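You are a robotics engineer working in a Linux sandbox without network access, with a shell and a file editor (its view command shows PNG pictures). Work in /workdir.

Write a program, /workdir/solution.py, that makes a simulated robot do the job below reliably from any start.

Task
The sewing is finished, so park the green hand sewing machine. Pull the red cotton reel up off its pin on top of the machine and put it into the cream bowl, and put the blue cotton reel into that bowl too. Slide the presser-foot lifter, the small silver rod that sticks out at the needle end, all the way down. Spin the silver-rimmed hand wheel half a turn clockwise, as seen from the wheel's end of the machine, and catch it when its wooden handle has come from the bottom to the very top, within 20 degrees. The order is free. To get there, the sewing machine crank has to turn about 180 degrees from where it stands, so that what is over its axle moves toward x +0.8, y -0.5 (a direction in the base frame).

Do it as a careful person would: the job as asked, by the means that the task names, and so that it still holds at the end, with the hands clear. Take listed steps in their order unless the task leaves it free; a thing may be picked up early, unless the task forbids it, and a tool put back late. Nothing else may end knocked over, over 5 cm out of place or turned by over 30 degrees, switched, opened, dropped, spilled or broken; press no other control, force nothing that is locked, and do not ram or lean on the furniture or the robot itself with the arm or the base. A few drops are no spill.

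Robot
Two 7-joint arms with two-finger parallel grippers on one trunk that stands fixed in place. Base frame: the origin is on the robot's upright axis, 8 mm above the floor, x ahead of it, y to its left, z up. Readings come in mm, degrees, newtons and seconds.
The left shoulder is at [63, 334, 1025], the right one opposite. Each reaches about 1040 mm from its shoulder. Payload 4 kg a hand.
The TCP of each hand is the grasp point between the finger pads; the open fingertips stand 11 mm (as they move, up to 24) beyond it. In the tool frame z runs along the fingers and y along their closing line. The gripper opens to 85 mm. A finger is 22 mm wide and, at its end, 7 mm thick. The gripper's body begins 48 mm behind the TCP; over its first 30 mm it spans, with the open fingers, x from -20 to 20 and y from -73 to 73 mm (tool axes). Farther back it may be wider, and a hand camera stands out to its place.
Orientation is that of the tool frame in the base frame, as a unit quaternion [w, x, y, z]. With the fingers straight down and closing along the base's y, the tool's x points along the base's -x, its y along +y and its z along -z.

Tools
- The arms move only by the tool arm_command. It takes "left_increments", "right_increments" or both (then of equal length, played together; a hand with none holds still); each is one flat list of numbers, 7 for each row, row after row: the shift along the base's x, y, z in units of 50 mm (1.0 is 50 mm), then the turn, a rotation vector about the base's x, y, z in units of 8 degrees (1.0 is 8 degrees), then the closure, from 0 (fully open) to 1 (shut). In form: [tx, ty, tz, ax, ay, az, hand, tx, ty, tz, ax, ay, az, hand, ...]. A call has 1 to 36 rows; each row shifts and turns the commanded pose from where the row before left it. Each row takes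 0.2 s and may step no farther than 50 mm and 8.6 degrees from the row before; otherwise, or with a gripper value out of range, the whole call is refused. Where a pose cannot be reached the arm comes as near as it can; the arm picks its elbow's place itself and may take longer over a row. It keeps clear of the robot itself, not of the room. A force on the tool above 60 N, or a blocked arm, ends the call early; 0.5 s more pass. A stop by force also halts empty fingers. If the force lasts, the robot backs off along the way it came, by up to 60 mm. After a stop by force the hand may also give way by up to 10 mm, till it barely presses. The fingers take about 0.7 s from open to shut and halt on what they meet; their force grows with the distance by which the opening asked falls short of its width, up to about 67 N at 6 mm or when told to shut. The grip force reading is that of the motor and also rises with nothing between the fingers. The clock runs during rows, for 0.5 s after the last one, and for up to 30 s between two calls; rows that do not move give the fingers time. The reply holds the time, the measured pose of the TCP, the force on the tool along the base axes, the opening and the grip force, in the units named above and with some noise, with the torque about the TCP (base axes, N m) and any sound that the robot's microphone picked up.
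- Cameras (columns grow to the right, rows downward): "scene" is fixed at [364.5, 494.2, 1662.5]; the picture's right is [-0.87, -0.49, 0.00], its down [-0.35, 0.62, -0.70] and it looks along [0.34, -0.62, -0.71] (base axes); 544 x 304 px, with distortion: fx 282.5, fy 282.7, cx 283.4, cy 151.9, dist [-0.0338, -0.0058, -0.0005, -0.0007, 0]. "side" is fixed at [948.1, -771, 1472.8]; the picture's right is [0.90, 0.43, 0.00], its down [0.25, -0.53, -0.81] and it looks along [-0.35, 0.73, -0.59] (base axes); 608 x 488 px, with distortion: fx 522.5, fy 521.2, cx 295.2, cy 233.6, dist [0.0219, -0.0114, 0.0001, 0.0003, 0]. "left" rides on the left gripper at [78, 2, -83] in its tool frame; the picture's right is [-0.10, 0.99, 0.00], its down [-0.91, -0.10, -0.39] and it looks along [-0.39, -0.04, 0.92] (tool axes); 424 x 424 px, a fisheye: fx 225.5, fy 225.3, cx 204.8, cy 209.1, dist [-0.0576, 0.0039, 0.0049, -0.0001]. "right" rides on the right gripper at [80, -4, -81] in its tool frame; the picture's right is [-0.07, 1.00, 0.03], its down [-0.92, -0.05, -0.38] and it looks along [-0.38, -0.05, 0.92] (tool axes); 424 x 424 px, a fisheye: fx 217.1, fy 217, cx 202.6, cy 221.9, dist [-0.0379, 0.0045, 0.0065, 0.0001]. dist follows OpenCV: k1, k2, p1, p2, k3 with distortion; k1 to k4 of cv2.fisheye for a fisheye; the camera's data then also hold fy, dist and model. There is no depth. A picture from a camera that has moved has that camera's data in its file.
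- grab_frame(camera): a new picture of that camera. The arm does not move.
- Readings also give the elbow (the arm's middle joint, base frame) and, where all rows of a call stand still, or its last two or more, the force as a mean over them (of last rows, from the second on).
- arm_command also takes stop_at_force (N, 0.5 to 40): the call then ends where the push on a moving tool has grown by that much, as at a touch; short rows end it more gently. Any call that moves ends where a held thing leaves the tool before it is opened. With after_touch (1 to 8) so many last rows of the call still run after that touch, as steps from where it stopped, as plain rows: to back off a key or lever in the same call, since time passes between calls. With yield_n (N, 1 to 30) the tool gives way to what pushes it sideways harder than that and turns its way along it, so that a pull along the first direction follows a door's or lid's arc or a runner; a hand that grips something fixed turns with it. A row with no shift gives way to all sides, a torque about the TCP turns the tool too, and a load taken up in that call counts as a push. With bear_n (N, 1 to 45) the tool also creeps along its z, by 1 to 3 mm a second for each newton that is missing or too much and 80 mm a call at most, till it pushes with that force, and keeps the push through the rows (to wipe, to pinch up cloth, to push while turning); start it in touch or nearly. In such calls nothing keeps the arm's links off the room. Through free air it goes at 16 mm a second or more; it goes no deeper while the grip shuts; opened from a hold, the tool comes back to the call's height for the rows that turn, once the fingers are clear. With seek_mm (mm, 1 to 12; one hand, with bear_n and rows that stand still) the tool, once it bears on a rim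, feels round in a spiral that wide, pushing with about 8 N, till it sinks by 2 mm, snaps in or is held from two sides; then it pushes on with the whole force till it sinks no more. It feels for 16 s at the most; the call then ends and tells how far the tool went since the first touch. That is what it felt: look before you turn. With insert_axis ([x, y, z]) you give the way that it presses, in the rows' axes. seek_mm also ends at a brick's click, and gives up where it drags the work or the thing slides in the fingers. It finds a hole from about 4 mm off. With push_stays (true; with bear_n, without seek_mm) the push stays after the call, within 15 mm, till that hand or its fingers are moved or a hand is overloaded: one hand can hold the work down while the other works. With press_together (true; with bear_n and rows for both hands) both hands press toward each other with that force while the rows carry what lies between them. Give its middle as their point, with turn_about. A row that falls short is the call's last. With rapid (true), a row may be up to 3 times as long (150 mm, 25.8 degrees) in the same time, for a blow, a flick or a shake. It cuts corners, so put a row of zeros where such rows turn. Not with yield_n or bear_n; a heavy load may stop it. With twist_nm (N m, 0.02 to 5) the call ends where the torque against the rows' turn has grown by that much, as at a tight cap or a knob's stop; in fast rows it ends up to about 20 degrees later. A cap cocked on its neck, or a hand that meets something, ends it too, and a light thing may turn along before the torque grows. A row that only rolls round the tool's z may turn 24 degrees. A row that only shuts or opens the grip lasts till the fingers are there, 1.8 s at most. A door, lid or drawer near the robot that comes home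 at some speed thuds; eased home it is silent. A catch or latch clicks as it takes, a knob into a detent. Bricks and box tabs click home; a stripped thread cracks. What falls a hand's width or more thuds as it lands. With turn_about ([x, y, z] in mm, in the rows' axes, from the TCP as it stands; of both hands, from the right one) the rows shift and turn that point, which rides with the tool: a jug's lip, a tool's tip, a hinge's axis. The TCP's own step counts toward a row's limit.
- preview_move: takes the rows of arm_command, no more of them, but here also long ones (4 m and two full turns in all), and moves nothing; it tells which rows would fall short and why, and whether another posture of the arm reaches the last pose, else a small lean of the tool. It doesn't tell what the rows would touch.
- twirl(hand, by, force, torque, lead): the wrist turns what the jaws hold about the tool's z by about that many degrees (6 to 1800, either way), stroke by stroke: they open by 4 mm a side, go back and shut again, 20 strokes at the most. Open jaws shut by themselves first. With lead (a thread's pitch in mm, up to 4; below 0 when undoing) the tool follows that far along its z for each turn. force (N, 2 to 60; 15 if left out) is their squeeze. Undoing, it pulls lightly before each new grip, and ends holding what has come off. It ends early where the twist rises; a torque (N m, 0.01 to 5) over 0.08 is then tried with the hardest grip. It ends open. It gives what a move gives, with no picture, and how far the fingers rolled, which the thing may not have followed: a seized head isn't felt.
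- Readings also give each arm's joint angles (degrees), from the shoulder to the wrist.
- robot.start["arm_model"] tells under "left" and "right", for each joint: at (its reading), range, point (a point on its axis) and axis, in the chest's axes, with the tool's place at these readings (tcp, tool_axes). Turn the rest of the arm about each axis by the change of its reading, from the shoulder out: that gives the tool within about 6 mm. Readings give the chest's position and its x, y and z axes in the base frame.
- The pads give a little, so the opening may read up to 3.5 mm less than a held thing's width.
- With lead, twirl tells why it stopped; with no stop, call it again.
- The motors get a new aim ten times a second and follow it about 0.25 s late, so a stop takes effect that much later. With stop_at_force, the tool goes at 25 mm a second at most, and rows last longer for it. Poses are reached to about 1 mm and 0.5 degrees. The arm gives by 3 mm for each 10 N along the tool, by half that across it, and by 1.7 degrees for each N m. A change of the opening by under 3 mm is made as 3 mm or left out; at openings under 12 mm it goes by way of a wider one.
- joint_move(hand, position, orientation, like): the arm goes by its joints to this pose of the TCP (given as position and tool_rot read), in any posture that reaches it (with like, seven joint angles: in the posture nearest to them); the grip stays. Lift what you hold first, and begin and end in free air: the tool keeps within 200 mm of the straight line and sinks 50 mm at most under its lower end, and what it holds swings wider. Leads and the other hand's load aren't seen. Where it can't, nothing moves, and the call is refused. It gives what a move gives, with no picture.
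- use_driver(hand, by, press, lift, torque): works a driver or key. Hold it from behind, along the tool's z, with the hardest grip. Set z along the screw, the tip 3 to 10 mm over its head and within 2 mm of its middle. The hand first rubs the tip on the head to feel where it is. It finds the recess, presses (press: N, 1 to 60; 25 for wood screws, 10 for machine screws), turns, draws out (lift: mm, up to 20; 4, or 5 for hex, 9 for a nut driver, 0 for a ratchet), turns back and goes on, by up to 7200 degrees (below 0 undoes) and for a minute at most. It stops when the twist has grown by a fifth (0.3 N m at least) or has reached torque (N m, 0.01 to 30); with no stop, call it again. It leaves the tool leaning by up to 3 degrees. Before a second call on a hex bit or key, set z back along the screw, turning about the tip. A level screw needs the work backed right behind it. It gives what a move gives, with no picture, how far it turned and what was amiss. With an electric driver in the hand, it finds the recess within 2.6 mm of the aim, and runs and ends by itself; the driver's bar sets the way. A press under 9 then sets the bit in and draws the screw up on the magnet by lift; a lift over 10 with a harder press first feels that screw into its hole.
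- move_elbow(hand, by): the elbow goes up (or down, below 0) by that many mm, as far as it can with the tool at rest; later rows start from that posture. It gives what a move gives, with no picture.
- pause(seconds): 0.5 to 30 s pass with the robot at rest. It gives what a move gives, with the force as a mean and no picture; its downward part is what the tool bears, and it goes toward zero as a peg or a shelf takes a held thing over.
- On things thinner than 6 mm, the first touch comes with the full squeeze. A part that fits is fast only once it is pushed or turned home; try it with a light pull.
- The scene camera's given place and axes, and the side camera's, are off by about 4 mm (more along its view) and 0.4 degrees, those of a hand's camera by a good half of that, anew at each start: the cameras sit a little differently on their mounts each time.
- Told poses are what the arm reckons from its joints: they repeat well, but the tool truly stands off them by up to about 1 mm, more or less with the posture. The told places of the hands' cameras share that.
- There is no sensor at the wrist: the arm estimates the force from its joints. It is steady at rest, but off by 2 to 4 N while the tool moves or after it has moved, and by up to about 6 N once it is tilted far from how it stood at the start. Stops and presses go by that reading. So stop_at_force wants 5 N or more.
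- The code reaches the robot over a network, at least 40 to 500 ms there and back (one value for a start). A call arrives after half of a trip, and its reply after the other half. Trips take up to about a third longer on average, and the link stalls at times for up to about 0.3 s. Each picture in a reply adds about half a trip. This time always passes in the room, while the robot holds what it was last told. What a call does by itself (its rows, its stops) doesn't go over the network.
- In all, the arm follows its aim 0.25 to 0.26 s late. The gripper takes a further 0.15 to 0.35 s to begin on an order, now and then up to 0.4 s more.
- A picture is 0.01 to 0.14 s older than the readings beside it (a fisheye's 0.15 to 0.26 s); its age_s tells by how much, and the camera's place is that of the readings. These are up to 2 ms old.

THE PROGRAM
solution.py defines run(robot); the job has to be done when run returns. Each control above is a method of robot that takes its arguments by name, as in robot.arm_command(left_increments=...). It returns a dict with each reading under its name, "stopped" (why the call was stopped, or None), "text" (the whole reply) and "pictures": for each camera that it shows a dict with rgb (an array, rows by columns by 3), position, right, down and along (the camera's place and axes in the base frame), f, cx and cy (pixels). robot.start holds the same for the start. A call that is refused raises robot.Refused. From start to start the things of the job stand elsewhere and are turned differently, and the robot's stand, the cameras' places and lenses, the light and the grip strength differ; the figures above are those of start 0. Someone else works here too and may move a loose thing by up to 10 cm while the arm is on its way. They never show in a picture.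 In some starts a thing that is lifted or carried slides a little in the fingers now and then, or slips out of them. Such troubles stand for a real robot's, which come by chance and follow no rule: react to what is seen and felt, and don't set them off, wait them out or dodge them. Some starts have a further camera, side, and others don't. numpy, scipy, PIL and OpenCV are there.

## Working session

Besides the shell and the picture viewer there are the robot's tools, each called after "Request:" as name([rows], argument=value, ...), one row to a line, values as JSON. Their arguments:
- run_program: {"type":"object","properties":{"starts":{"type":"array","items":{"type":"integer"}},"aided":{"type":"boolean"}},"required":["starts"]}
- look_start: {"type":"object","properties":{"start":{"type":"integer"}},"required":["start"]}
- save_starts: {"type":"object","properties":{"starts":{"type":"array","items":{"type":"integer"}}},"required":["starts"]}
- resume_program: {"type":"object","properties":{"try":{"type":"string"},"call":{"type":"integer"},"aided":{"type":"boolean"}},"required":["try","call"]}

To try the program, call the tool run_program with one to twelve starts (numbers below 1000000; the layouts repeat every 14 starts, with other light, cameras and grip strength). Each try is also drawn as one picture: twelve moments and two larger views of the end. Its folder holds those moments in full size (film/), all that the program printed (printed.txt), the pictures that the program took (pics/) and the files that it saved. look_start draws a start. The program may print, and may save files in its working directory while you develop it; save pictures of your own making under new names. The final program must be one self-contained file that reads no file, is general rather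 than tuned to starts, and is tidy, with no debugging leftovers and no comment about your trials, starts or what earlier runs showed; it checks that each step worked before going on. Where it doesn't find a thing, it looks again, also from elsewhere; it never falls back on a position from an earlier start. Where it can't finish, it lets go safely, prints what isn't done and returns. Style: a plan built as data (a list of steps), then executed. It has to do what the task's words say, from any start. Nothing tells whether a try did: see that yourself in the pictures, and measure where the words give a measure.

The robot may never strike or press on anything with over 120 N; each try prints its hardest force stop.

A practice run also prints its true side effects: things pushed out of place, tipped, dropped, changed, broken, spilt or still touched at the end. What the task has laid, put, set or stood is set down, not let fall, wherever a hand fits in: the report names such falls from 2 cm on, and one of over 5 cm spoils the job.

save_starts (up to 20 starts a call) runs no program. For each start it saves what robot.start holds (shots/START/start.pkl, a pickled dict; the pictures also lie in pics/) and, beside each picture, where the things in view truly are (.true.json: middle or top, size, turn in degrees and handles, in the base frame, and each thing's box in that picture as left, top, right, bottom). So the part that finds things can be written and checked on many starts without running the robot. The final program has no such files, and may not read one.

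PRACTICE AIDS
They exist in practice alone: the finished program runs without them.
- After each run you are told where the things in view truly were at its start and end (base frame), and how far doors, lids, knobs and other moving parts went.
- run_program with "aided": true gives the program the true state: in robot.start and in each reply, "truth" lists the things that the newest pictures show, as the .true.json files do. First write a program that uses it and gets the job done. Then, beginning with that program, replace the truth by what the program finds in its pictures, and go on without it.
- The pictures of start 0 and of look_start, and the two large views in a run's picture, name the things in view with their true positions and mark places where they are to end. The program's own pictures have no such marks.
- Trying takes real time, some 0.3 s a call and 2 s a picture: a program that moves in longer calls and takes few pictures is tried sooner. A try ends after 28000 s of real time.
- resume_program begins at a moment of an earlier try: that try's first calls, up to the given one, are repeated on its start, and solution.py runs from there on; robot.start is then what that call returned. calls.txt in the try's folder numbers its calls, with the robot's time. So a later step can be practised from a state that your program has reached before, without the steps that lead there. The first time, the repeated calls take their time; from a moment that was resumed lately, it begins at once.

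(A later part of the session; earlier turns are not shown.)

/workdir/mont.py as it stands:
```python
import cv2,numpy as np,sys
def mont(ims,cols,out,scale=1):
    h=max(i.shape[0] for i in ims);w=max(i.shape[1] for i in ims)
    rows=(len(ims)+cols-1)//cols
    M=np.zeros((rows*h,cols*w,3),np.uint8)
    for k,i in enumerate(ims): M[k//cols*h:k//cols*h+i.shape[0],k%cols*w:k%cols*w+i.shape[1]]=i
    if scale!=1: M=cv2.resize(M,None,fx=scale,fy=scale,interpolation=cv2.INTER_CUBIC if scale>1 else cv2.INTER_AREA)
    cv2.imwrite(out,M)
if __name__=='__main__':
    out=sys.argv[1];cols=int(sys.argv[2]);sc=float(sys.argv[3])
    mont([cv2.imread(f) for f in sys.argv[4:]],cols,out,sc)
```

```bash
cd /workdir && cat src/a_geometry.py src/b_things.py src/c1_view.py src/c2_outline.py src/c3_machine.py
```

```text
"""Park the green hand sewing machine.

Both cotton reels go into the bowl, the presser-foot lifter goes down and the hand wheel is
turned until its handle is on top. PLAN, at the end of the file, lists the steps.

Lengths are in mm. The machine's own frame lies on the desk under the reel pin: x runs along
the axle toward the needle end, z is up.
"""
import copy
import itertools
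from contextlib import suppress
from dataclasses import dataclass, field, replace
from functools import cached_property, partial

import cv2
import numpy as np
from scipy.ndimage import correlate1d, uniform_filter
from scipy.spatial.transform import Rotation

# ---------------------------------------------------------------------------------- geometry

X, Y, Z = np.eye(3)


def norm(v):
    return np.linalg.norm(v, axis=-1)


def unit(v):
    v = np.asarray(v, float)
    return v / (norm(v)[..., None] + 1e-12)


def level(v):
    return np.asarray(v, float) * (1, 1, 0)


def at_height(point, z):
    return np.array([point[0], point[1], z])


def heading(degrees):
    return np.array([np.cos(np.radians(degrees)), np.sin(np.radians(degrees)), 0.0])


def bearing(v):
    return np.degrees(np.arctan2(v[1], v[0]))


def wrap(degrees):
    return (degrees + 180) % 360 - 180


def turn(axis, degrees):
    return Rotation.from_rotvec(np.radians(degrees) * np.asarray(axis)).as_matrix()


def rotation_vector(matrix):
    return Rotation.from_matrix(matrix).as_rotvec()


def frame(z, x):
    """The rotation with this z axis whose x axis is as near to x as it can be."""
    z = unit(z)
    y = unit(np.cross(z, x))
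    return np.column_stack([np.cross(y, z), y, z])


def frame_about(z):
    return frame(z, np.eye(3)[np.argmin(np.abs(z))])


def leaning_hand(azimuth, tilt):
    """Fingers down and closing level, then swung by tilt toward the camera's side, azimuth."""
    out, tilt = heading(azimuth), np.radians(tilt)
    return frame(np.sin(tilt) * out - np.cos(tilt) * Z, np.cos(tilt) * out + np.sin(tilt) * Z)


def ring(centre, axis, radius, count=24):
    t = np.linspace(0, 2 * np.pi, count, endpoint=False)
    return np.asarray(centre) + radius * np.column_stack([np.cos(t), np.sin(t)]) @ frame_about(axis).T[:2]


def cone(a, b, radius_a, radius_b):
    """Corner points of a round solid from a to b."""
    axis = np.subtract(b, a)
    return np.vstack([ring(a, axis, radius_a), ring(b, axis, radius_b)])


def block(low, high, rounding=0.0):
    """Corner points of a box with rounded edges."""
    corners = np.array(list(itertools.product(*zip(np.add(low, rounding), np.subtract(high, rounding)))))
    if not rounding:
        return corners
    ball = unit([v for v in itertools.product((-1, 0, 1), repeat=3) if any(v)])
    return (corners[:, None] + rounding * ball).reshape(-1, 3)


def outside_by(excess):
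    """Signed distance to a solid, from how far a point exceeds each of its extents."""
    return norm(np.maximum(excess, 0)) + np.minimum(excess.max(-1), 0)


def box_distance(points, low, high):
    return outside_by(np.maximum(np.subtract(low, points), points - high))


def cylinder_distance(points, centre, axis, radius, length):
    offset = points - centre
    along = offset @ axis
    across = norm(offset - along[..., None] * axis)
    return outside_by(np.stack([across - radius, np.abs(along) - length / 2], -1))


# -------------------------------------------------------------------------------- the things


@dataclass
class Machine:
    """Where the sewing machine stands, and its shape in its own frame."""

    origin: np.ndarray
    yaw: float
    size: float = 1.0

    BED_HEIGHT = 44.0
    REEL_SEAT = np.array([0.0, 0.0, 254.0])
    AXLE_HEIGHT = 205.0
    CRANK_RADIUS = 60.0
    HANDLE_WIDTH = 18.0
    ROD = np.array([250.0, -14.4, 150.0])
    ROD_WIDTH = 10.0
    ROD_TRAVEL = 27.0
    BASE = ((-171, -120, 0), (289, 120, BED_HEIGHT))
    BULK = [BASE,
            ((-103, -43, 0), (-17, 43, 74)),
            ((-93, -33, 0), (-27, 33, 235)),
            ((-125, -22, 184), (224, 22, 232)),
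            ((180, -23, 126), (224, 23, 245)),
            ((190, -20, 0), (224, 20, 126)),
            ((200, -18, 0), (216, 12, 272))]
    GREEN_PARTS = [block((-110, -89.5, 43), (250, 89.5, 44)),
                   cone((-60, 0, 44), (-60, 0, 74), 42, 33),
                   cone((-60, 0, 74), (-60, 0, 233), 33, 22),
                   cone((-80, 0, 208), (200, 0, 208), 22, 22),
                   block((180, -23, 127), (223, 23, 244), 10)]
    OTHER_PARTS = [cone((-118, 0, 205), (-168, 0, 205), 74, 74),
                   cone((-88, 0, 205), (-120, 0, 205), 24, 24),
                   cone((0, 0, 228), (0, 0, 282), 20, 20),
                   block((165, -38, 44), (255, 38, 48)),
                   block((194, -20, 44), (224, 20, 124)),
                   block((200, -20, 243), (218, 14, 272)),
                   block((226, -22, 115), (266, -6, 158))]

    @property
    def rot(self):
        return turn(Z, self.yaw)

    def place(self, local):
        return self.origin + self.size * np.asarray(local, float) @ self.rot.T

    def local(self, points):
        return (points - self.origin) @ self.rot / self.size

    def on_crank(self, angle, x=-200.0, radius=CRANK_RADIUS):
        """A point of the crank when it is turned clockwise from the bottom by angle."""
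        return self.place(x * X + self.AXLE_HEIGHT * Z - radius * turn(X, angle) @ Z)

    def solids(self):
        return [self.place(part) for part in self.GREEN_PARTS]

    def crank(self, angle):
        """The wooden handle and its arm as solids."""
        return [cone(self.on_crank(angle, -166), self.on_crank(angle, -220), 8.3, 9),
                cone(self.on_crank(angle, -160, 12), self.on_crank(angle, -160), 4, 4)]

    def lifter(self, drop):
        return [self.place(cone(self.ROD - 22 * X, self.ROD + 12 * X, 4.8, 4.8) - drop * Z)]

    def distance(self, points):
        """Distance to the machine, leaving out handle, lifter and reel pin."""
        p = self.local(points)
        parts = [box_distance(p, low, high) for low, high in self.BULK]
        parts.append(cylinder_distance(p, (-144, 0, self.AXLE_HEIGHT), X, 71, 40))
        return np.min(parts, 0) * self.size


@dataclass
class Bowl:
    """Where the bowl stands; origin is the middle of its foot."""

    origin: np.ndarray
    yaw: float = 0.0
    size: float = 1.0

    RADIUS = 54.5
    ROOM = 42.0
    HEIGHT = 51.0
    WALL = 4.0
    INSIDE = np.array([(0, 4), (29, 4), (35, 10), (42, 22), (47, 36), (50, 51)], float)

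    def place(self, local):
        return self.origin + self.size * np.asarray(local, float)

    def solids(self):
        return [self.place(ring(self.HEIGHT * Z, Z, self.RADIUS, 48))]

    def distance(self, points):
        p = (points - self.origin) / self.size
        cut = np.stack([norm(p[..., :2]), p[..., 2]], -1)
        line = self.INSIDE + np.array([0.4, -0.4]) * self.WALL
        gaps = []
        for a, b in zip(line, line[1:]):
            share = np.clip((cut - a) @ (b - a) / ((b - a) @ (b - a)), 0, 1)
            gaps.append(norm(cut - a - share[..., None] * (b - a)))
        return (np.min(gaps, 0) - self.WALL / 2) * self.size

    def holds(self, reel):
        p = (reel.centre - self.origin) / self.size
        return norm(p[:2]) < self.ROOM and p[2] < self.HEIGHT + 15


@dataclass
class Reel:
    colour: str
    centre: np.ndarray
    axis: np.ndarray

    RADIUS = 15.7
    LENGTHS = {"red": 36.0, "blue": 42.0}

    @property
    def length(self):
        return self.LENGTHS[self.colour]

    @property
    def half_height(self):
        upright = min(abs(self.axis[2]), 1.0)
        return upright * self.length / 2 + np.sqrt(1 - upright ** 2) * self.RADIUS

    def rims(self):
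        end = self.axis * self.length / 2
        return cone(self.centre - end, self.centre + end, self.RADIUS, self.RADIUS)

    def distance(self, points):
        return cylinder_distance(points, self.centre, self.axis, self.RADIUS, self.length)


@dataclass
class Wall:
    point: np.ndarray
    normal: np.ndarray

    def distance(self, points):
        return (points - self.point) @ self.normal


@dataclass
class Scene:
    """What is known about the work; None stands for not known."""

    machine: Machine = None
    wall: Wall = None
    bowl: Bowl = None
    reels: dict = field(default_factory=lambda: dict.fromkeys(Reel.LENGTHS))
    crank_angle: float = None
    lifter_down: bool = False

    @property
    def desk(self):
        return self.machine.origin[2]

    @property
    def middle(self):
        return self.machine.place((120, 80, 0))

    def in_bowl(self, colour):
        return bool(self.bowl and self.reels[colour] and self.bowl.holds(self.reels[colour]))

    def move_bowl(self, bowl):
        """Notes where the bowl is now, with the reels in it; returns how far it has gone."""
        shift = level(bowl.origin - self.bowl.origin) if self.bowl else np.zeros(3)
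        for colour in filter(self.in_bowl, self.reels):
            self.reels[colour].centre += shift
        self.bowl = bowl
        return norm(shift)

    def distance(self, points, ignore=None):
        """Distance to the nearest thing; ignore names a reel's colour or the handle."""
        things = [self.machine, self.wall, self.bowl]
        things += [reel for colour, reel in self.reels.items() if colour != ignore]
        gaps = [points[..., 2] - self.desk] + [thing.distance(points) for thing in things if thing]
        if ignore != "handle" and self.crank_angle is not None:
            handle = self.machine.on_crank(self.crank_angle, -193)
            gaps.append(cylinder_distance(points, handle, self.machine.rot @ X, 14, 62))
        return np.min(gaps, 0)


# ---------------------------------------------------------------------------------- pictures


class View:
    """One picture with its camera; spheres are the robot's parts that may hide things in it."""

    def __init__(self, camera, picture, spheres):
        self.camera, self.spheres = camera, spheres
        self.rgb = np.asarray(picture["rgb"], np.float32)
        self.eye = np.array(picture["position"], float)
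        self.axes = unit([picture["right"], picture["down"], picture["along"]])
        self.focal = np.array([picture["f"], picture.get("fy", picture["f"])])
        self.centre = np.array([picture["cx"], picture["cy"]]) - 0.5
        self.lens = np.pad(np.array(picture.get("dist", ()), float), (0, 5))
        self.fisheye = picture.get("model") == "fisheye"

    def remounted(self, mount):
        """The view with its camera set right by a small shift and turn, both in the camera's axes."""
        view = copy.copy(self)
        shift, swing = mount.reshape(2, 3) @ self.axes
        view.eye, view.axes = self.eye - shift, self.axes @ Rotation.from_rotvec(swing).as_matrix()
        return view

    def project(self, points):
        """Columns and rows of the points; far outside the picture for those out of view."""
        x, y, z = np.moveaxis((points - self.eye) @ self.axes.T, -1, 0)
        k, across = self.lens, np.hypot(x, y) + 1e-9
        angle = np.arctan2(across, z)
        if self.fisheye:
            s = np.minimum(angle, 1.4) ** 2
            scale = angle * (1 + s * (k[0] + s * (k[1] + s * (k[2] + s * k[3])))) / across
            u, v = x * scale, y * scale
        else:
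            slope = np.tan(np.minimum(angle, 1.3))
            x, y, s = x * slope / across, y * slope / across, np.minimum(slope, 1.4) ** 2
            scale = 1 + s * (k[0] + s * (k[1] + s * k[4])) + 2 * (k[2] * y + k[3] * x)
            u, v = x * scale + k[3] * s, y * scale + k[2] * s
        return self.centre + self.focal * np.stack([u, v], -1)

    def pixel_size(self, points):
        return norm(points - self.eye) / self.focal[0]

    def silhouette(self, solids):
        """Mask of the convex solids, each given by its corner points."""
        mask = np.zeros(self.rgb.shape[:2], np.uint8)
        for solid in solids:
            if (unit(solid - self.eye) @ self.axes[2]).min() > 0:
                cv2.fillPoly(mask, [np.int32(16 * self.project(outline(self, solid)[0]))], 1, shift=4)
        return mask

    @cached_property
    def hidden(self):
        """Mask of the robot and of the black corners that a fisheye leaves."""
        discs = [ring(sphere[:3], sphere[:3] - self.eye, sphere[3], 12) for sphere in self.spheres]
        corners = cv2.morphologyEx(np.uint8(cv2.blur(self.rgb, (3, 3)).max(2) < 9), cv2.MORPH_OPEN, np.ones((5, 5)))
        mask = cv2.morphologyEx(self.silhouette(discs) | corners, cv2.MORPH_CLOSE, np.ones((11, 11)))
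        return cv2.dilate(mask, np.ones((9, 9))) > 0

    @cached_property
    def colours(self):
        """Red, green and blue as shares of those of light grey things; not a number where hidden."""
        shown = self.rgb[~self.hidden][::7] + 1
        greys = shown[(shown.min(1) > 0.75 * shown.max(1)) & (shown[:, 1] >= np.median(shown[:, 1]))]
        grey = np.median(greys, 0) if len(greys) > 50 else np.float32(160)
        return np.where(self.hidden[..., None], np.float32(np.nan), self.rgb / grey)

    @cached_property
    def tints(self):
        """Logarithms of green over red, of blue over green and of the brightness."""
        red, green, blue = np.log(cv2.GaussianBlur(self.colours, (3, 3), 0.7) + 0.05).transpose(2, 0, 1)
        return np.dstack([green - red, blue - green, (red + green) / 2])

    def read(self, image, points):
        """The image's values where it shows these points."""
        return read_pixels(image, self.project(points))


def read_pixels(image, pixels):
    flat = np.float32(pixels).reshape(-1, 2)
    table = np.pad(flat, ((0, 1024 - len(flat) % 1024), (0, 0))).reshape(-1, 1024, 2)
    values = cv2.remap(image, table, None, cv2.INTER_LINEAR, borderValue=(np.nan,) * 4)
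    return values.reshape(-1, *image.shape[2:])[:len(flat)].reshape(pixels.shape[:-1] + image.shape[2:])


def ramp(values, zero, one):
    return np.clip((values - zero) / (one - zero), 0, 1)


def known_mean(values, axis=0, least=1):
    """Mean of the values that are numbers, fading to zero where there are fewer than least."""
    return np.nansum(values, axis) / np.maximum(np.isfinite(values).sum(axis), least)


def contrast(tints, others):
    return ramp(norm((tints - others) * (1, 1, 0.4)), 0.04, 0.2)


def grid(*axes):
    return np.stack(np.meshgrid(*axes, indexing="ij"), -1)


# --------------------------------------------------------------------------- fitting outlines

MOUNT_ERROR = np.array([2.3, 2.3, 4.0, 0.004, 0.004, 0.004])
POINTS_PER_CLUE = 4


def outline(view, solid):
    """Points along the outline of a convex solid as the view shows it, and their outward normals."""
    rays = (solid - view.eye) @ frame_about(solid.mean(0) - view.eye)
    corners = solid[cv2.convexHull(np.float32(rays[:, :2] / rays[:, 2:]), returnPoints=False).ravel()]
    sides = np.roll(corners, -1, 0) - corners
    normals = np.cross(sides, unit(corners - view.eye))
    walked = np.cumsum([0, *norm(normals)])
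    at = np.interp(np.arange(0, walked[-1], 2 * view.pixel_size(solid[0])), walked, np.arange(len(walked)))
    side = at.astype(int)
    return corners[side] + (at - side)[:, None] * sides[side], unit(normals[side])


def opposites(points, normals):
    """For each point of an outline, the index of the one straight across from it."""
    return (unit(points[:, None] - points) * normals[:, None]).sum(-1).argmax(1)


def free_outline(view, solids, screens):
    """The outline of all the solids together, without the stretches that the screens cross."""
    points, normals = (np.vstack(part) for part in zip(*(outline(view, solid) for solid in solids)))
    covered = np.float32(view.silhouette(solids + screens))
    beyond = points + np.array([2.5, 4.5])[:, None, None] * view.pixel_size(points)[:, None] * normals
    free = view.read(covered, beyond).max(0) < 0.5
    return points[free], normals[free]


def find_edges(view, image, points, normals, reach):
    """How far along each normal the image steps up most, and by how much; not a number where hidden."""
    step = view.pixel_size(points) / 2
    count = int(max(5, reach / np.median(step)))
    offsets = step[:, None] * np.arange(-count - 4, count + 5)
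    profile = view.read(image, points[:, None] + offsets[..., None] * normals[:, None])
    rise = correlate1d(profile, np.array([-1, -2, -2, 0, 2, 2, 1]) / 5)[:, 3:-3]
    best = np.argmax(np.nan_to_num(rise[:, 1:-1]), 1)
    before, peak, after = (rise[np.arange(len(rise)), best + k] for k in range(3))
    fraction = np.clip((after - before) / (4 * peak - 2 * before - 2 * after + 1e-6), -1, 1)
    return (best - count + fraction) * step, peak


@dataclass
class Fit:
    """A fitted thing, the share of its outline that each view bears out, and each camera's correction."""

    thing: object
    shares: np.ndarray
    mounts: dict


def fit_outline(thing, spread, views, shade, reaches, screens):
    """Moves the thing until its outline lies where the image shade(view) steps up.

    spread tells how far its x, y, z, turn and size may be off; the cameras' mounts give a little too.
    Each round looks for the steps within one of the reaches. screens(thing) lists solids that disturb.
    """
    cameras = sorted({view.camera for view in views})
    slots = {name: 5 + 6 * k + np.arange(6) for k, name in enumerate(cameras)}
    spread = np.concatenate([spread] + [MOUNT_ERROR * (0.7 if name in HANDS else 1) for name in cameras])
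    images, state, posed = [shade(view) for view in views], np.zeros(len(spread)), thing
    for reach in reaches:
        rows, shares = [np.zeros((0, len(state) + 3))], np.zeros(len(views))
        for k, image in enumerate(images):
            slot = slots[views[k].camera]
            view = views[k].remounted(state[slot])
            points, normals = free_outline(view, posed.solids(), screens(posed))
            if len(points) < 10:
                continue
            offset, rise = find_edges(view, image, points, normals, reach)
            rays, arms = points - view.eye, points - posed.origin
            effect = np.zeros((len(points), len(state)))
            effect[:, :5] = np.column_stack([normals, np.cross(arms, normals)[:, 2], (arms * normals).sum(1)])
            effect[:, slot] = np.hstack([normals @ view.axes.T, np.cross(rays, normals) @ view.axes.T])
            scatter, shown = np.hypot(0.5 * view.pixel_size(points), reach / 5), np.isfinite(offset)
            rows.append(np.column_stack([effect, offset, scatter, ramp(rise, 0.02, 0.12)])[shown])
            shares[k] = ((abs(offset) < 2 * scatter) & (rise > 0.05)).sum() / max(shown.sum(), 20)
        table = np.vstack(rows)
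        effect, (offset, scatter, trust), change = table[:, :-3], table[:, -3:].T, 0 * state
        for _ in range(5):
            weight = trust / (scatter ** 2 + (offset - effect @ change) ** 2) / POINTS_PER_CLUE
            change = np.linalg.solve(effect.T * weight @ effect + np.diag(spread ** -2.0),
                                     effect.T * weight @ offset - state / spread ** 2)
        state += change
        posed = replace(thing, origin=thing.origin + state[:3], yaw=thing.yaw + np.degrees(state[3]),
                        size=thing.size + state[4])
    return Fit(posed, shares, {name: state[slot] for name, slot in slots.items()})


# ----------------------------------------------------------------------- finding the machine

GOOD_FIT = 0.6


def greenness(view):
    green, blue, light = view.tints.transpose(2, 0, 1)
    return ramp(green, 0.0, 0.14) * ramp(abs(blue), 0.35, 0.2) * ramp(light, -0.3, -0.6)


def red_level(view):
    return view.colours[..., 0]


def fit_machine(machine, views):
    """The machine measured by its outline, and the share of that outline which each view bears out."""
    return fit_outline(replace(machine, size=1.0), (60, 60, 60, 0.3, 0.02), views, red_level, (30, 20, 14, 9, 6, 4, 4),
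                       lambda posed: [posed.place(part) for part in Machine.OTHER_PARTS])


def find_machine(views):
    """Searches all places and headings for green where the machine is green and none around it."""
    cell = 16.0
    places = grid(np.arange(-700, 1500, cell), np.arange(-1400, 1400, cell), np.arange(560, 1250, cell))
    green = known_mean([view.read(greenness(view), places) for view in views])
    inside = [(x, y, 44) for x in range(-90, 160, 48) for y in (-70, 0, 70)] + [(230, 65, 44), (230, -65, 44)]
    inside += [(-61, 0, z) for z in range(80, 220, 16)] + [(x, 0, 208) for x in range(-48, 200, 32)]
    inside += [(208, 0, z) for z in range(144, 230, 16)]
    outside = [(x, y, 44) for x in range(-100, 260, 50) for y in (-115, 115)]
    outside += [(x, y, 44) for x in (-140, 275) for y in (-70, 0, 70)] + [(x, 0, 272) for x in range(-60, 220, 40)]
    outside += [(x, y, 44) for x in (192, 216) for y in (-16, 16)]
    anchor = np.array([64, 0, 44])
    seeds = np.argwhere(uniform_filter(green, (7, 7, 1)) > 0.4)
    found = []
    for yaw in range(0, 360, 8):
        means = []
        for marks in (inside, outside):
            cells = seeds[:, None] + np.round((marks - anchor) @ turn(Z, yaw).T / cell).astype(int)
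            means.append(green.take(np.ravel_multi_index(cells.T, green.shape, mode="clip")).mean(0))
        score = means[0] - means[1]
        if score.max(initial=0) > 0.3:
            found.append((score.max(), Machine(places[tuple(seeds[score.argmax()])] - turn(Z, yaw) @ anchor, yaw)))
    for _, guess in sorted(found, key=lambda pair: -pair[0])[:3]:
        fit = fit_machine(guess, views)
        if fit.shares.max() > GOOD_FIT:
            return fit.thing
    return None


def find_wall(views, machine):
    """The wall stands where the desk's red-brown ends in a long line behind the machine."""
    middle, lines = machine.place(60 * X), []
    offsets, lengths = np.arange(130, 700, 10.0), np.arange(-500, 501, 20.0)
    for normal in map(heading, range(0, 360, 2)):
        points = middle - offsets[:, None, None] * normal + lengths[:, None] * np.cross(Z, normal)
        shifts = np.array([12, -12, -60])[:, None, None, None] * normal
        desk, foot, wall = np.stack([ramp(view.read(view.tints, points + shifts)[..., 0], -0.15, -0.3) for view in views], 1)
        score = known_mean(desk * (1 - foot) * (1 - wall), (0, 2), least=len(lengths)) * (offsets > middle @ normal)
        lines.append((score.max(), Wall(middle - offsets[score.argmax()] * normal, normal)))
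    score, wall = max(lines, key=lambda line: line[0])
    global DBG; DBG=score
    return wall if score > 0.4 else None


def best_outline(views, values, solids_at, least):
    """The value for which the solids' outlines run best along edges in the pictures; None if none does."""
    scores = []
    for value in values:
        marks = []
        for view, solid in itertools.product(views, solids_at(value)):
            points, normals = outline(view, solid)
            gap = np.maximum(2.2, 1.3 * view.pixel_size(points))[:, None] * normals
            edge = contrast(view.read(view.tints, points - gap), view.read(view.tints, points + gap))
            marks.append(np.minimum(edge, edge[opposites(points, normals)]))
        marks = np.concatenate(marks)
        scores.append(known_mean(marks, least=0.6 * len(marks)))
    scores = uniform_filter(scores, 3)
    global DBG; DBG=scores
    return float(values[scores.argmax()]) if scores.max() > least else None


def find_crank_angle(views, machine, near, within):
    return best_outline(views, near + np.arange(-within, within, 2), machine.crank, 0.35 + within / 2000)


def find_lifter_drop(views, machine):
    return best_outline(views, np.arange(-8, Machine.ROD_TRAVEL + 9), machine.lifter, 0.55)
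```

```bash
cd /workdir && cat src/d_arm.py src/e_plan.py lib.py ed.py; ls runs; ls runs/008_start4
```

```text
# -------------------------------------------------------------------------------- kinematics

HANDS = ("left", "right")
FULL_OPENING = 85.0
CAMERA_ON_TOOL = np.array([79.0, 0.0, -82.0])
LINK_RADIUS = 55.0


def finger_reach(opening):
    """How far the fingertips stand beyond the TCP; they swing forward as they close."""
    return np.sqrt(57.2 ** 2 - (opening / 2 - 5) ** 2) - 32.3


def hand_spheres(opening):
    """Rows of x, y, z and radius in the tool frame that cover gripper, camera and wrist."""
    half, tip = opening / 2, finger_reach(opening)
    side = [(x, half + 3.7, tip - back, 4.5) for x in (-7, 0, 7) for back in (4, 11, 18, 26, 34)]
    side += [(0, half + 8, tip - 25, 7), (0, half + 12, tip - 35, 8), (0, half + 18, tip - 43, 8)]
    side += [(x, half + 8, tip - 46, 7.5) for x in (-13, 0, 13)]
    side += [(x, half + 25, tip - 51, 7.5) for x in (-7, 7)]
    side += [(x, 0.7 * half + 10, -46, 12) for x in (-9, 9)]
    side += [(0, 0.7 * half + 35, tip - 67, 13), (0, 0.3 * half + 49, -66, 14), (0, 52, -82, 18)]
    side += [(0, 18, -70, 21), (0, 30, -100, 32), (52, 22, -150, 32)]
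    middle = [(0, 0, -115, 42), (79, 0, -92, 28), (-45, 0, -125, 22)]
    middle += [(0, 0, -z, 50) for z in (160, 210, 260, 310)]
    return np.array(side + [(x, -y, z, r) for x, y, z, r in side] + middle, float)


class Arm:
    """Kinematics of one arm, for many postures (rows of seven angles in radians) at once."""

    LEVER = 300.0

    def __init__(self, start, hand):
        model = start["arm_model"][hand]
        chest, axes = np.array(start["chest position"]), np.array(start["chest axes"])
        self.rest = np.radians(model["at"])
        self.low, self.high = np.radians(model["range"]).T
        self.points = chest + np.array(model["point"]) @ axes
        self.axes = unit(np.array(model["axis"]) @ axes)
        self.tcp = chest + np.array(model["tcp"]) @ axes
        self.tool = (np.array(model["tool_axes"]) @ axes).T
        self.shoulder = self.points[1]

    def forward(self, q):
        """Tool places and rotations, with the joints' points and axes."""
        rot, shift = np.tile(np.eye(3), (len(q), 1, 1)), np.zeros((len(q), 3))
        points, axes = [], []
        for point, axis, angle in zip(self.points, self.axes, (q - self.rest).T):
            points.append(rot @ point + shift)
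            axes.append(rot @ axis)
            rot = rot @ Rotation.from_rotvec(angle[:, None] * axis).as_matrix()
            shift = points[-1] - rot @ point
        return rot @ self.tcp + shift, rot @ self.tool, np.stack(points, 1), np.stack(axes, 1)

    def solve(self, q, places, rotations, steps, keep_swivel=False):
        """Postures near q that reach the poses, and how far they miss them."""
        for step in range(steps + 1):
            tcp, tool, points, axes = self.forward(q)
            error = np.hstack([(places - tcp) / self.LEVER,
                               rotation_vector(rotations @ tool.transpose(0, 2, 1))])
            if step == steps:
                return q, norm(error) * self.LEVER
            effect = np.concatenate([np.cross(axes, tcp[:, None] - points) / self.LEVER, axes], -1)
            if keep_swivel:
                effect[:, 2] = 0
            gram = effect.transpose(0, 2, 1) @ effect + 1e-3 * np.eye(6)
            change = (effect @ np.linalg.solve(gram, error[..., None]))[..., 0]
            q = q + change / np.maximum(1, np.abs(change).max(1, keepdims=True) / 0.6)

    def postures(self, places, rotations, swivel):
        """Elbow-up postures for the poses, with the upper arm rolled by swivel."""
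        wrist = places - self.LEVER * rotations[..., 2] - self.shoulder
        q = np.tile(np.radians([0, 25, swivel, 90, 0, 60, 0]), (len(places), 1))
        q[:, 0] = np.arctan2(wrist[:, 1], wrist[:, 0]) * np.sign(self.axes[0, 2])
        q, _ = self.solve(q, places, rotations, 22, keep_swivel=True)
        return np.radians(wrap(np.degrees(q)))

    def margin(self, q):
        return np.degrees(np.minimum(q - self.low, self.high - q).min(-1))

    def links(self, q):
        """Points along upper arm and forearm."""
        points = self.forward(q)[2]
        shares = np.linspace(0, 1, 5)[:, None]
        return np.concatenate([points[:, None, a] * (1 - shares) + points[:, None, b] * shares
                               for a, b in ((1, 3), (3, 5))], 1)


# ------------------------------------------------------------------------------------ routes


@dataclass
class Route:
    """One way for one hand to make a move: named (place, rotation) poses, in order."""

    hand: str
    poses: dict
    cost: float
    detail: object = None
    posture: np.ndarray = None


def between(start, end, count):
    """count poses on the straight way from start to end, the end included."""
    shares = np.arange(1, count + 1)[:, None] / count
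    swing = rotation_vector(end[1] @ start[1].T)
    return start[0] + shares * (end[0] - start[0]), Rotation.from_rotvec(shares * swing).as_matrix() @ start[1]


def step_count(start, end, mm, degrees):
    swing = np.degrees(np.arccos(np.clip((np.trace(end[1] @ start[1].T) - 1) / 2, -1, 1)))
    return int(max(1, np.ceil(norm(end[0] - start[0]) / mm), np.ceil(swing / degrees)))


def sample_routes(routes):
    """Places and rotations along the routes, equally many for each."""
    longest = max(len(route.poses) for route in routes)
    chains = [list(route.poses.values()) for route in routes]
    chains = [chain + chain[-1:] * (longest - len(chain)) for chain in chains]
    counts = [max(step_count(chain[i], chain[i + 1], 22, 12) for chain in chains) for i in range(longest - 1)]
    places, rotations = [], []
    for chain in chains:
        legs = [between(a, b, n) for a, b, n in zip(chain[:1] + chain, chain, [1] + counts)]
        places.append(np.concatenate([leg[0] for leg in legs]))
        rotations.append(np.concatenate([leg[1] for leg in legs]))
    return np.array(places), np.array(rotations)


def carried(places, rotations, offsets):
    """Tool-frame offsets in the base frame, for any number of poses."""
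    return places[..., None, :] + offsets @ np.swapaxes(rotations, -1, -2)


class Planner:
    """Keeps the routes that the arms can follow clear of everything, and ranks them."""

    SWIVELS = (0, -30, 30)
    SHORT_LIST = 60

    def __init__(self, arms, scene):
        self.arms, self.scene = arms, scene

    def rank(self, routes, postures, opening, ignore=None, from_here=False):
        """With from_here the arm starts as it stands; else it may take any posture at the first pose."""
        spheres, ranked = hand_spheres(opening), []
        for hand in HANDS:
            own = [route for route in routes if route.hand == hand]
            if not own:
                continue
            arm = self.arms[hand]
            places, rotations = sample_routes(own)
            gap = self.hand_gap(places, rotations, spheres, ignore)[:, int(from_here):].min(1)
            cost = np.array([route.cost for route in own]) + np.clip(5 - gap, 0, None)
            stretch = norm(places - 310 * rotations[..., 2] - arm.shoulder)
            clear = np.flatnonzero((gap > 1) & (stretch.max(1) < 730) & (stretch.min(1) > 250))
            clear = clear[np.argsort(cost[clear])][:self.SHORT_LIST]
            if not len(clear):
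                continue
            if from_here:
                first = np.tile(postures[hand], (len(clear), 1))
            else:
                first = self.first_postures(arm, places[clear, 0], rotations[clear, 0])
            which = np.tile(clear, len(first) // len(clear))
            total = cost[which] + self.arm_cost(hand, postures, first, places[which], rotations[which])
            if not from_here:
                total += self.transfer_cost(hand, postures, first, spheres)
            ranked += [replace(own[i], cost=c, posture=q) for i, c, q in zip(which, total, first) if c < np.inf]
        return sorted(ranked, key=lambda route: route.cost)

    def first_postures(self, arm, places, rotations):
        q = np.concatenate([arm.postures(places, rotations, swivel) for swivel in self.SWIVELS])
        flipped = q * (1, 1, 1, 1, 1, -1, 1) - np.pi * np.sign(q) * (0, 0, 0, 0, 1, 0, 1)
        return np.concatenate([q, flipped])

    def hand_gap(self, places, rotations, spheres, ignore=None):
        return (self.scene.distance(carried(places, rotations, spheres[:, :3]), ignore) - spheres[:, 3]).min(-1)

    def link_gap(self, hand, postures, q):
        """How far the links stay from the things and from the other arm."""
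        other = HANDS[hand == "left"]
        tcp, _, joints, _ = self.arms[other].forward(postures[other][None])
        others = np.vstack([self.arms[other].links(postures[other][None])[0], np.linspace(joints[0, 5], tcp[0], 4)])
        links = self.arms[hand].links(q)
        apart = norm(links[:, :, None] - others).min((1, 2)) - LINK_RADIUS
        return np.minimum(self.scene.distance(links).min(1), apart) - LINK_RADIUS

    def arm_cost(self, hand, postures, q, places, rotations):
        """Follows the routes as the arm would; infinite where it cannot."""
        arm, track, miss = self.arms[hand], [], 0
        for k in range(places.shape[1]):
            q, error = arm.solve(q, places[:, k], rotations[:, k], 3)
            track.append(q)
            miss = np.maximum(miss, error)
        track = np.stack(track, 1)
        margin = arm.margin(track).min(1)
        gap = np.min([self.link_gap(hand, postures, q) for q in track.transpose(1, 0, 2)[::-3]], 0)
        angles = np.degrees(track)
        elbow_bend, wrist_bend = angles[..., 3].min(1), np.abs(angles[..., 5]).min(1)
        cost = (np.clip(20 - margin, 0, None) / 3 + np.clip(45 - elbow_bend, 0, None) / 4
                + np.clip(25 - wrist_bend, 0, None) / 5 + np.clip(80 - gap, 0, None) / 15
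                + np.abs(angles[..., 2]).max(1) / 25 + np.abs(np.diff(angles, axis=1)).sum((1, 2)) / 400)
        return np.where((miss < 2) & (margin > 4) & (gap > 25), cost, np.inf)

    def transfer_cost(self, hand, postures, goals, spheres):
        """Cost of the joint move to each first posture."""
        arm, gap = self.arms[hand], np.inf
        for share in np.linspace(0.1, 0.9, 7):
            q = postures[hand] + share * (goals - postures[hand])
            tcp, tool, _, _ = arm.forward(q)
            gap = np.minimum(gap, np.minimum(self.hand_gap(tcp, tool, spheres), self.link_gap(hand, postures, q)))
        cost = np.degrees(np.abs(goals - postures[hand])).sum(1) / 250 + np.clip(80 - gap, 0, None) / 10
        return np.where(gap > 20, cost, np.inf)


import glob,pickle,time,os
exec(''.join(open(f).read() for f in sorted(glob.glob('src/[a-f]*_*.py'))))
import tr,cam
from mont import mont
from ov import virt
np.set_printoptions(precision=1,suppress=True,linewidth=200)
class Fake:
    def __init__(s,st): s.start=st
def start_views(s): return Body(Fake(tr.start(s))).start_views()
def true_machine(T):
    r=np.array(T['reel of red machine thread']['centre']);h=np.array(T['sewing machine crank']['handles'][0]);l=np.array(T['presser foot lifter']['handles'][0]);p=np.array(T['sewing machine crank']['pivot'])
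    yaw=bearing(l-h)+np.degrees(np.arctan2(14.4,443));R=turn(Z,yaw)
    return Machine(np.mean([r-R@[0,0,254],h-R@[-193,0,144.8],l-R@[250,-14.4,149.8],p-R@[-122,0,204.8]],0),yaw)
def TM(s):
    o,R,y=cam.mframe(s);return Machine(o,np.degrees(y))
_b={}
def rv(run,k):
    d=pickle.load(open(f'runs/{run}/view{k:03d}.pkl','rb'));s=int(run.split('start')[1].split('_')[0])
    if s%14 not in _b: _b[s%14]=Body(Fake(tr.start(s%14)))
    b=_b[s%14];b.readings=d['readings'];v=View(d['name'],d['picture'],b.spheres());v.d=d;v.T=d.get('truth');v.s=s;return v
def crop(v,t,half,n=300,up=(0,0,1)):
    p=dict(rgb=v.rgb.astype(np.uint8),position=v.eye,right=v.axes[0],down=v.axes[1],along=v.axes[2],f=v.focal[0],fy=v.focal[1],cx=v.centre[0],cy=v.centre[1],dist=v.lens,model='fisheye' if v.fisheye else 'radial')
    w=virt(p,np.array(t,float),half,n,up=-v.axes[1]);return View('x',w,np.zeros((0,4))),w['rgb'][...,::-1].copy()
def drawo(im,v,solids,col=(0,255,255)):
    for P in solids: cv2.polylines(im,[cv2.convexHull(np.int32(16*v.project(P)))],True,col,1,cv2.LINE_AA,4)
    return im
RUNS=[f'007_start{s}' for s in (0,1,3,5,9,10)]
NAMES={'red':'reel of red machine thread','blue':'cotton reel'}
def TB(T): return Bowl(at_height(T['sugar basin']['centre'],T['sugar basin']['foot_top_z'][0]))
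def survey(r,ks=(1,2)):
    vs=[rv(r,k) for k in ks];s=vs[0].s;T=TM(s);f=fit_machine(T,vs+start_views(s));sc=Scene(f.thing)
    def get(k):
        v=rv(r,k)
        if v.d.get('held') and v.T: v.spheres=np.vstack([v.spheres,[*v.T[NAMES[v.d['held']]]['centre'],27]])
        return v.remounted(f.mounts[v.camera])
    return sc,get,[v.remounted(f.mounts[v.camera]) for v in start_views(s) if v.camera not in HANDS]
DBGALL=0
def sub(f,a,b):
    f='src/'+f;s=open(f).read();assert s.count(a)==1,(f,a,s.count(a));open(f,'w').write(s.replace(a,b))
def span(f,a,b,new):
    f='src/'+f;s=open(f).read();i=s.index(a);j=s.index(b,i) if b else len(s);open(f,'w').write(s[:i]+new+s[j:])
004_start0
005_start12
006_start0
006_start2
007_start0
007_start1
007_start10
007_start3
007_start5
007_start9
008_start11
008_start13
008_start4
008_start6
008_start7
008_start8
calls.txt
film
film.png
log.txt
pics
printed.txt
solution.py
view001.pkl
view002.pkl
view003.pkl
view004.pkl
view005.pkl
view006.pkl
view007.pkl
view008.pkl
view009.pkl
view010.pkl
view011.pkl
view012.pkl
view013.pkl
view014.pkl
view015.pkl
view016.pkl
view017.pkl
view018.pkl
view019.pkl
view020.pkl
view021.pkl
view022.pkl
view023.pkl
view024.pkl
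view025.pkl
view026.pkl
view027.pkl
view028.pkl
view029.pkl
view030.pkl
view031.pkl
view032.pkl
view033.pkl
view034.pkl
view035.pkl
view036.pkl
view037.pkl
view038.pkl
view039.pkl
view040.pkl
view041.pkl
view042.pkl
view043.pkl
view044.pkl
view045.pkl
view046.pkl
view047.pkl
view048.pkl
view049.pkl
view050.pkl
view051.pkl
view052.pkl
view053.pkl
view054.pkl
view055.pkl
view056.pkl
view057.pkl
view058.pkl
view059.pkl
view060.pkl
view061.pkl
view062.pkl
view063.pkl
view064.pkl
view065.pkl
view066.pkl
view067.pkl
view068.pkl
view069.pkl
view070.pkl
view071.pkl
view072.pkl
view073.pkl
view074.pkl
view075.pkl
view076.pkl
view077.pkl
view078.pkl
view079.pkl
view080.pkl
view081.pkl
view082.pkl
view083.pkl
view084.pkl
view085.pkl
view086.pkl
view087.pkl
view088.pkl
view089.pkl
view090.pkl
view091.pkl
view092.pkl
view093.pkl
view094.pkl
view095.pkl
view096.pkl
view097.pkl
view098.pkl
view099.pkl
view100.pkl
view101.pkl
view102.pkl
view103.pkl
view104.pkl
view105.pkl
view106.pkl
view107.pkl
view108.pkl
view109.pkl
view110.pkl
view111.pkl
view112.pkl
view113.pkl
view114.pkl
view115.pkl
view116.pkl
view117.pkl
view118.pkl
view119.pkl
view120.pkl
view121.pkl
view122.pkl
view123.pkl
view124.pkl
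view125.pkl
view126.pkl
view127.pkl
view128.pkl
view129.pkl
view130.pkl
view131.pkl
view132.pkl
view133.pkl
view134.pkl
view135.pkl
view136.pkl
view137.pkl
view138.pkl
view139.pkl
view140.pkl
view141.pkl
view142.pkl
view143.pkl
view144.pkl
view145.pkl
view146.pkl
view147.pkl
view148.pkl
view149.pkl
view150.pkl
view151.pkl
view152.pkl
view153.pkl
view154.pkl
view155.pkl
view156.pkl
view157.pkl
view158.pkl
view159.pkl
view160.pkl
view161.pkl
view162.pkl
view163.pkl
view164.pkl
view165.pkl
view166.pkl
view167.pkl
view168.pkl
view169.pkl
view170.pkl
view171.pkl
view172.pkl
view173.pkl
view174.pkl
view175.pkl
```

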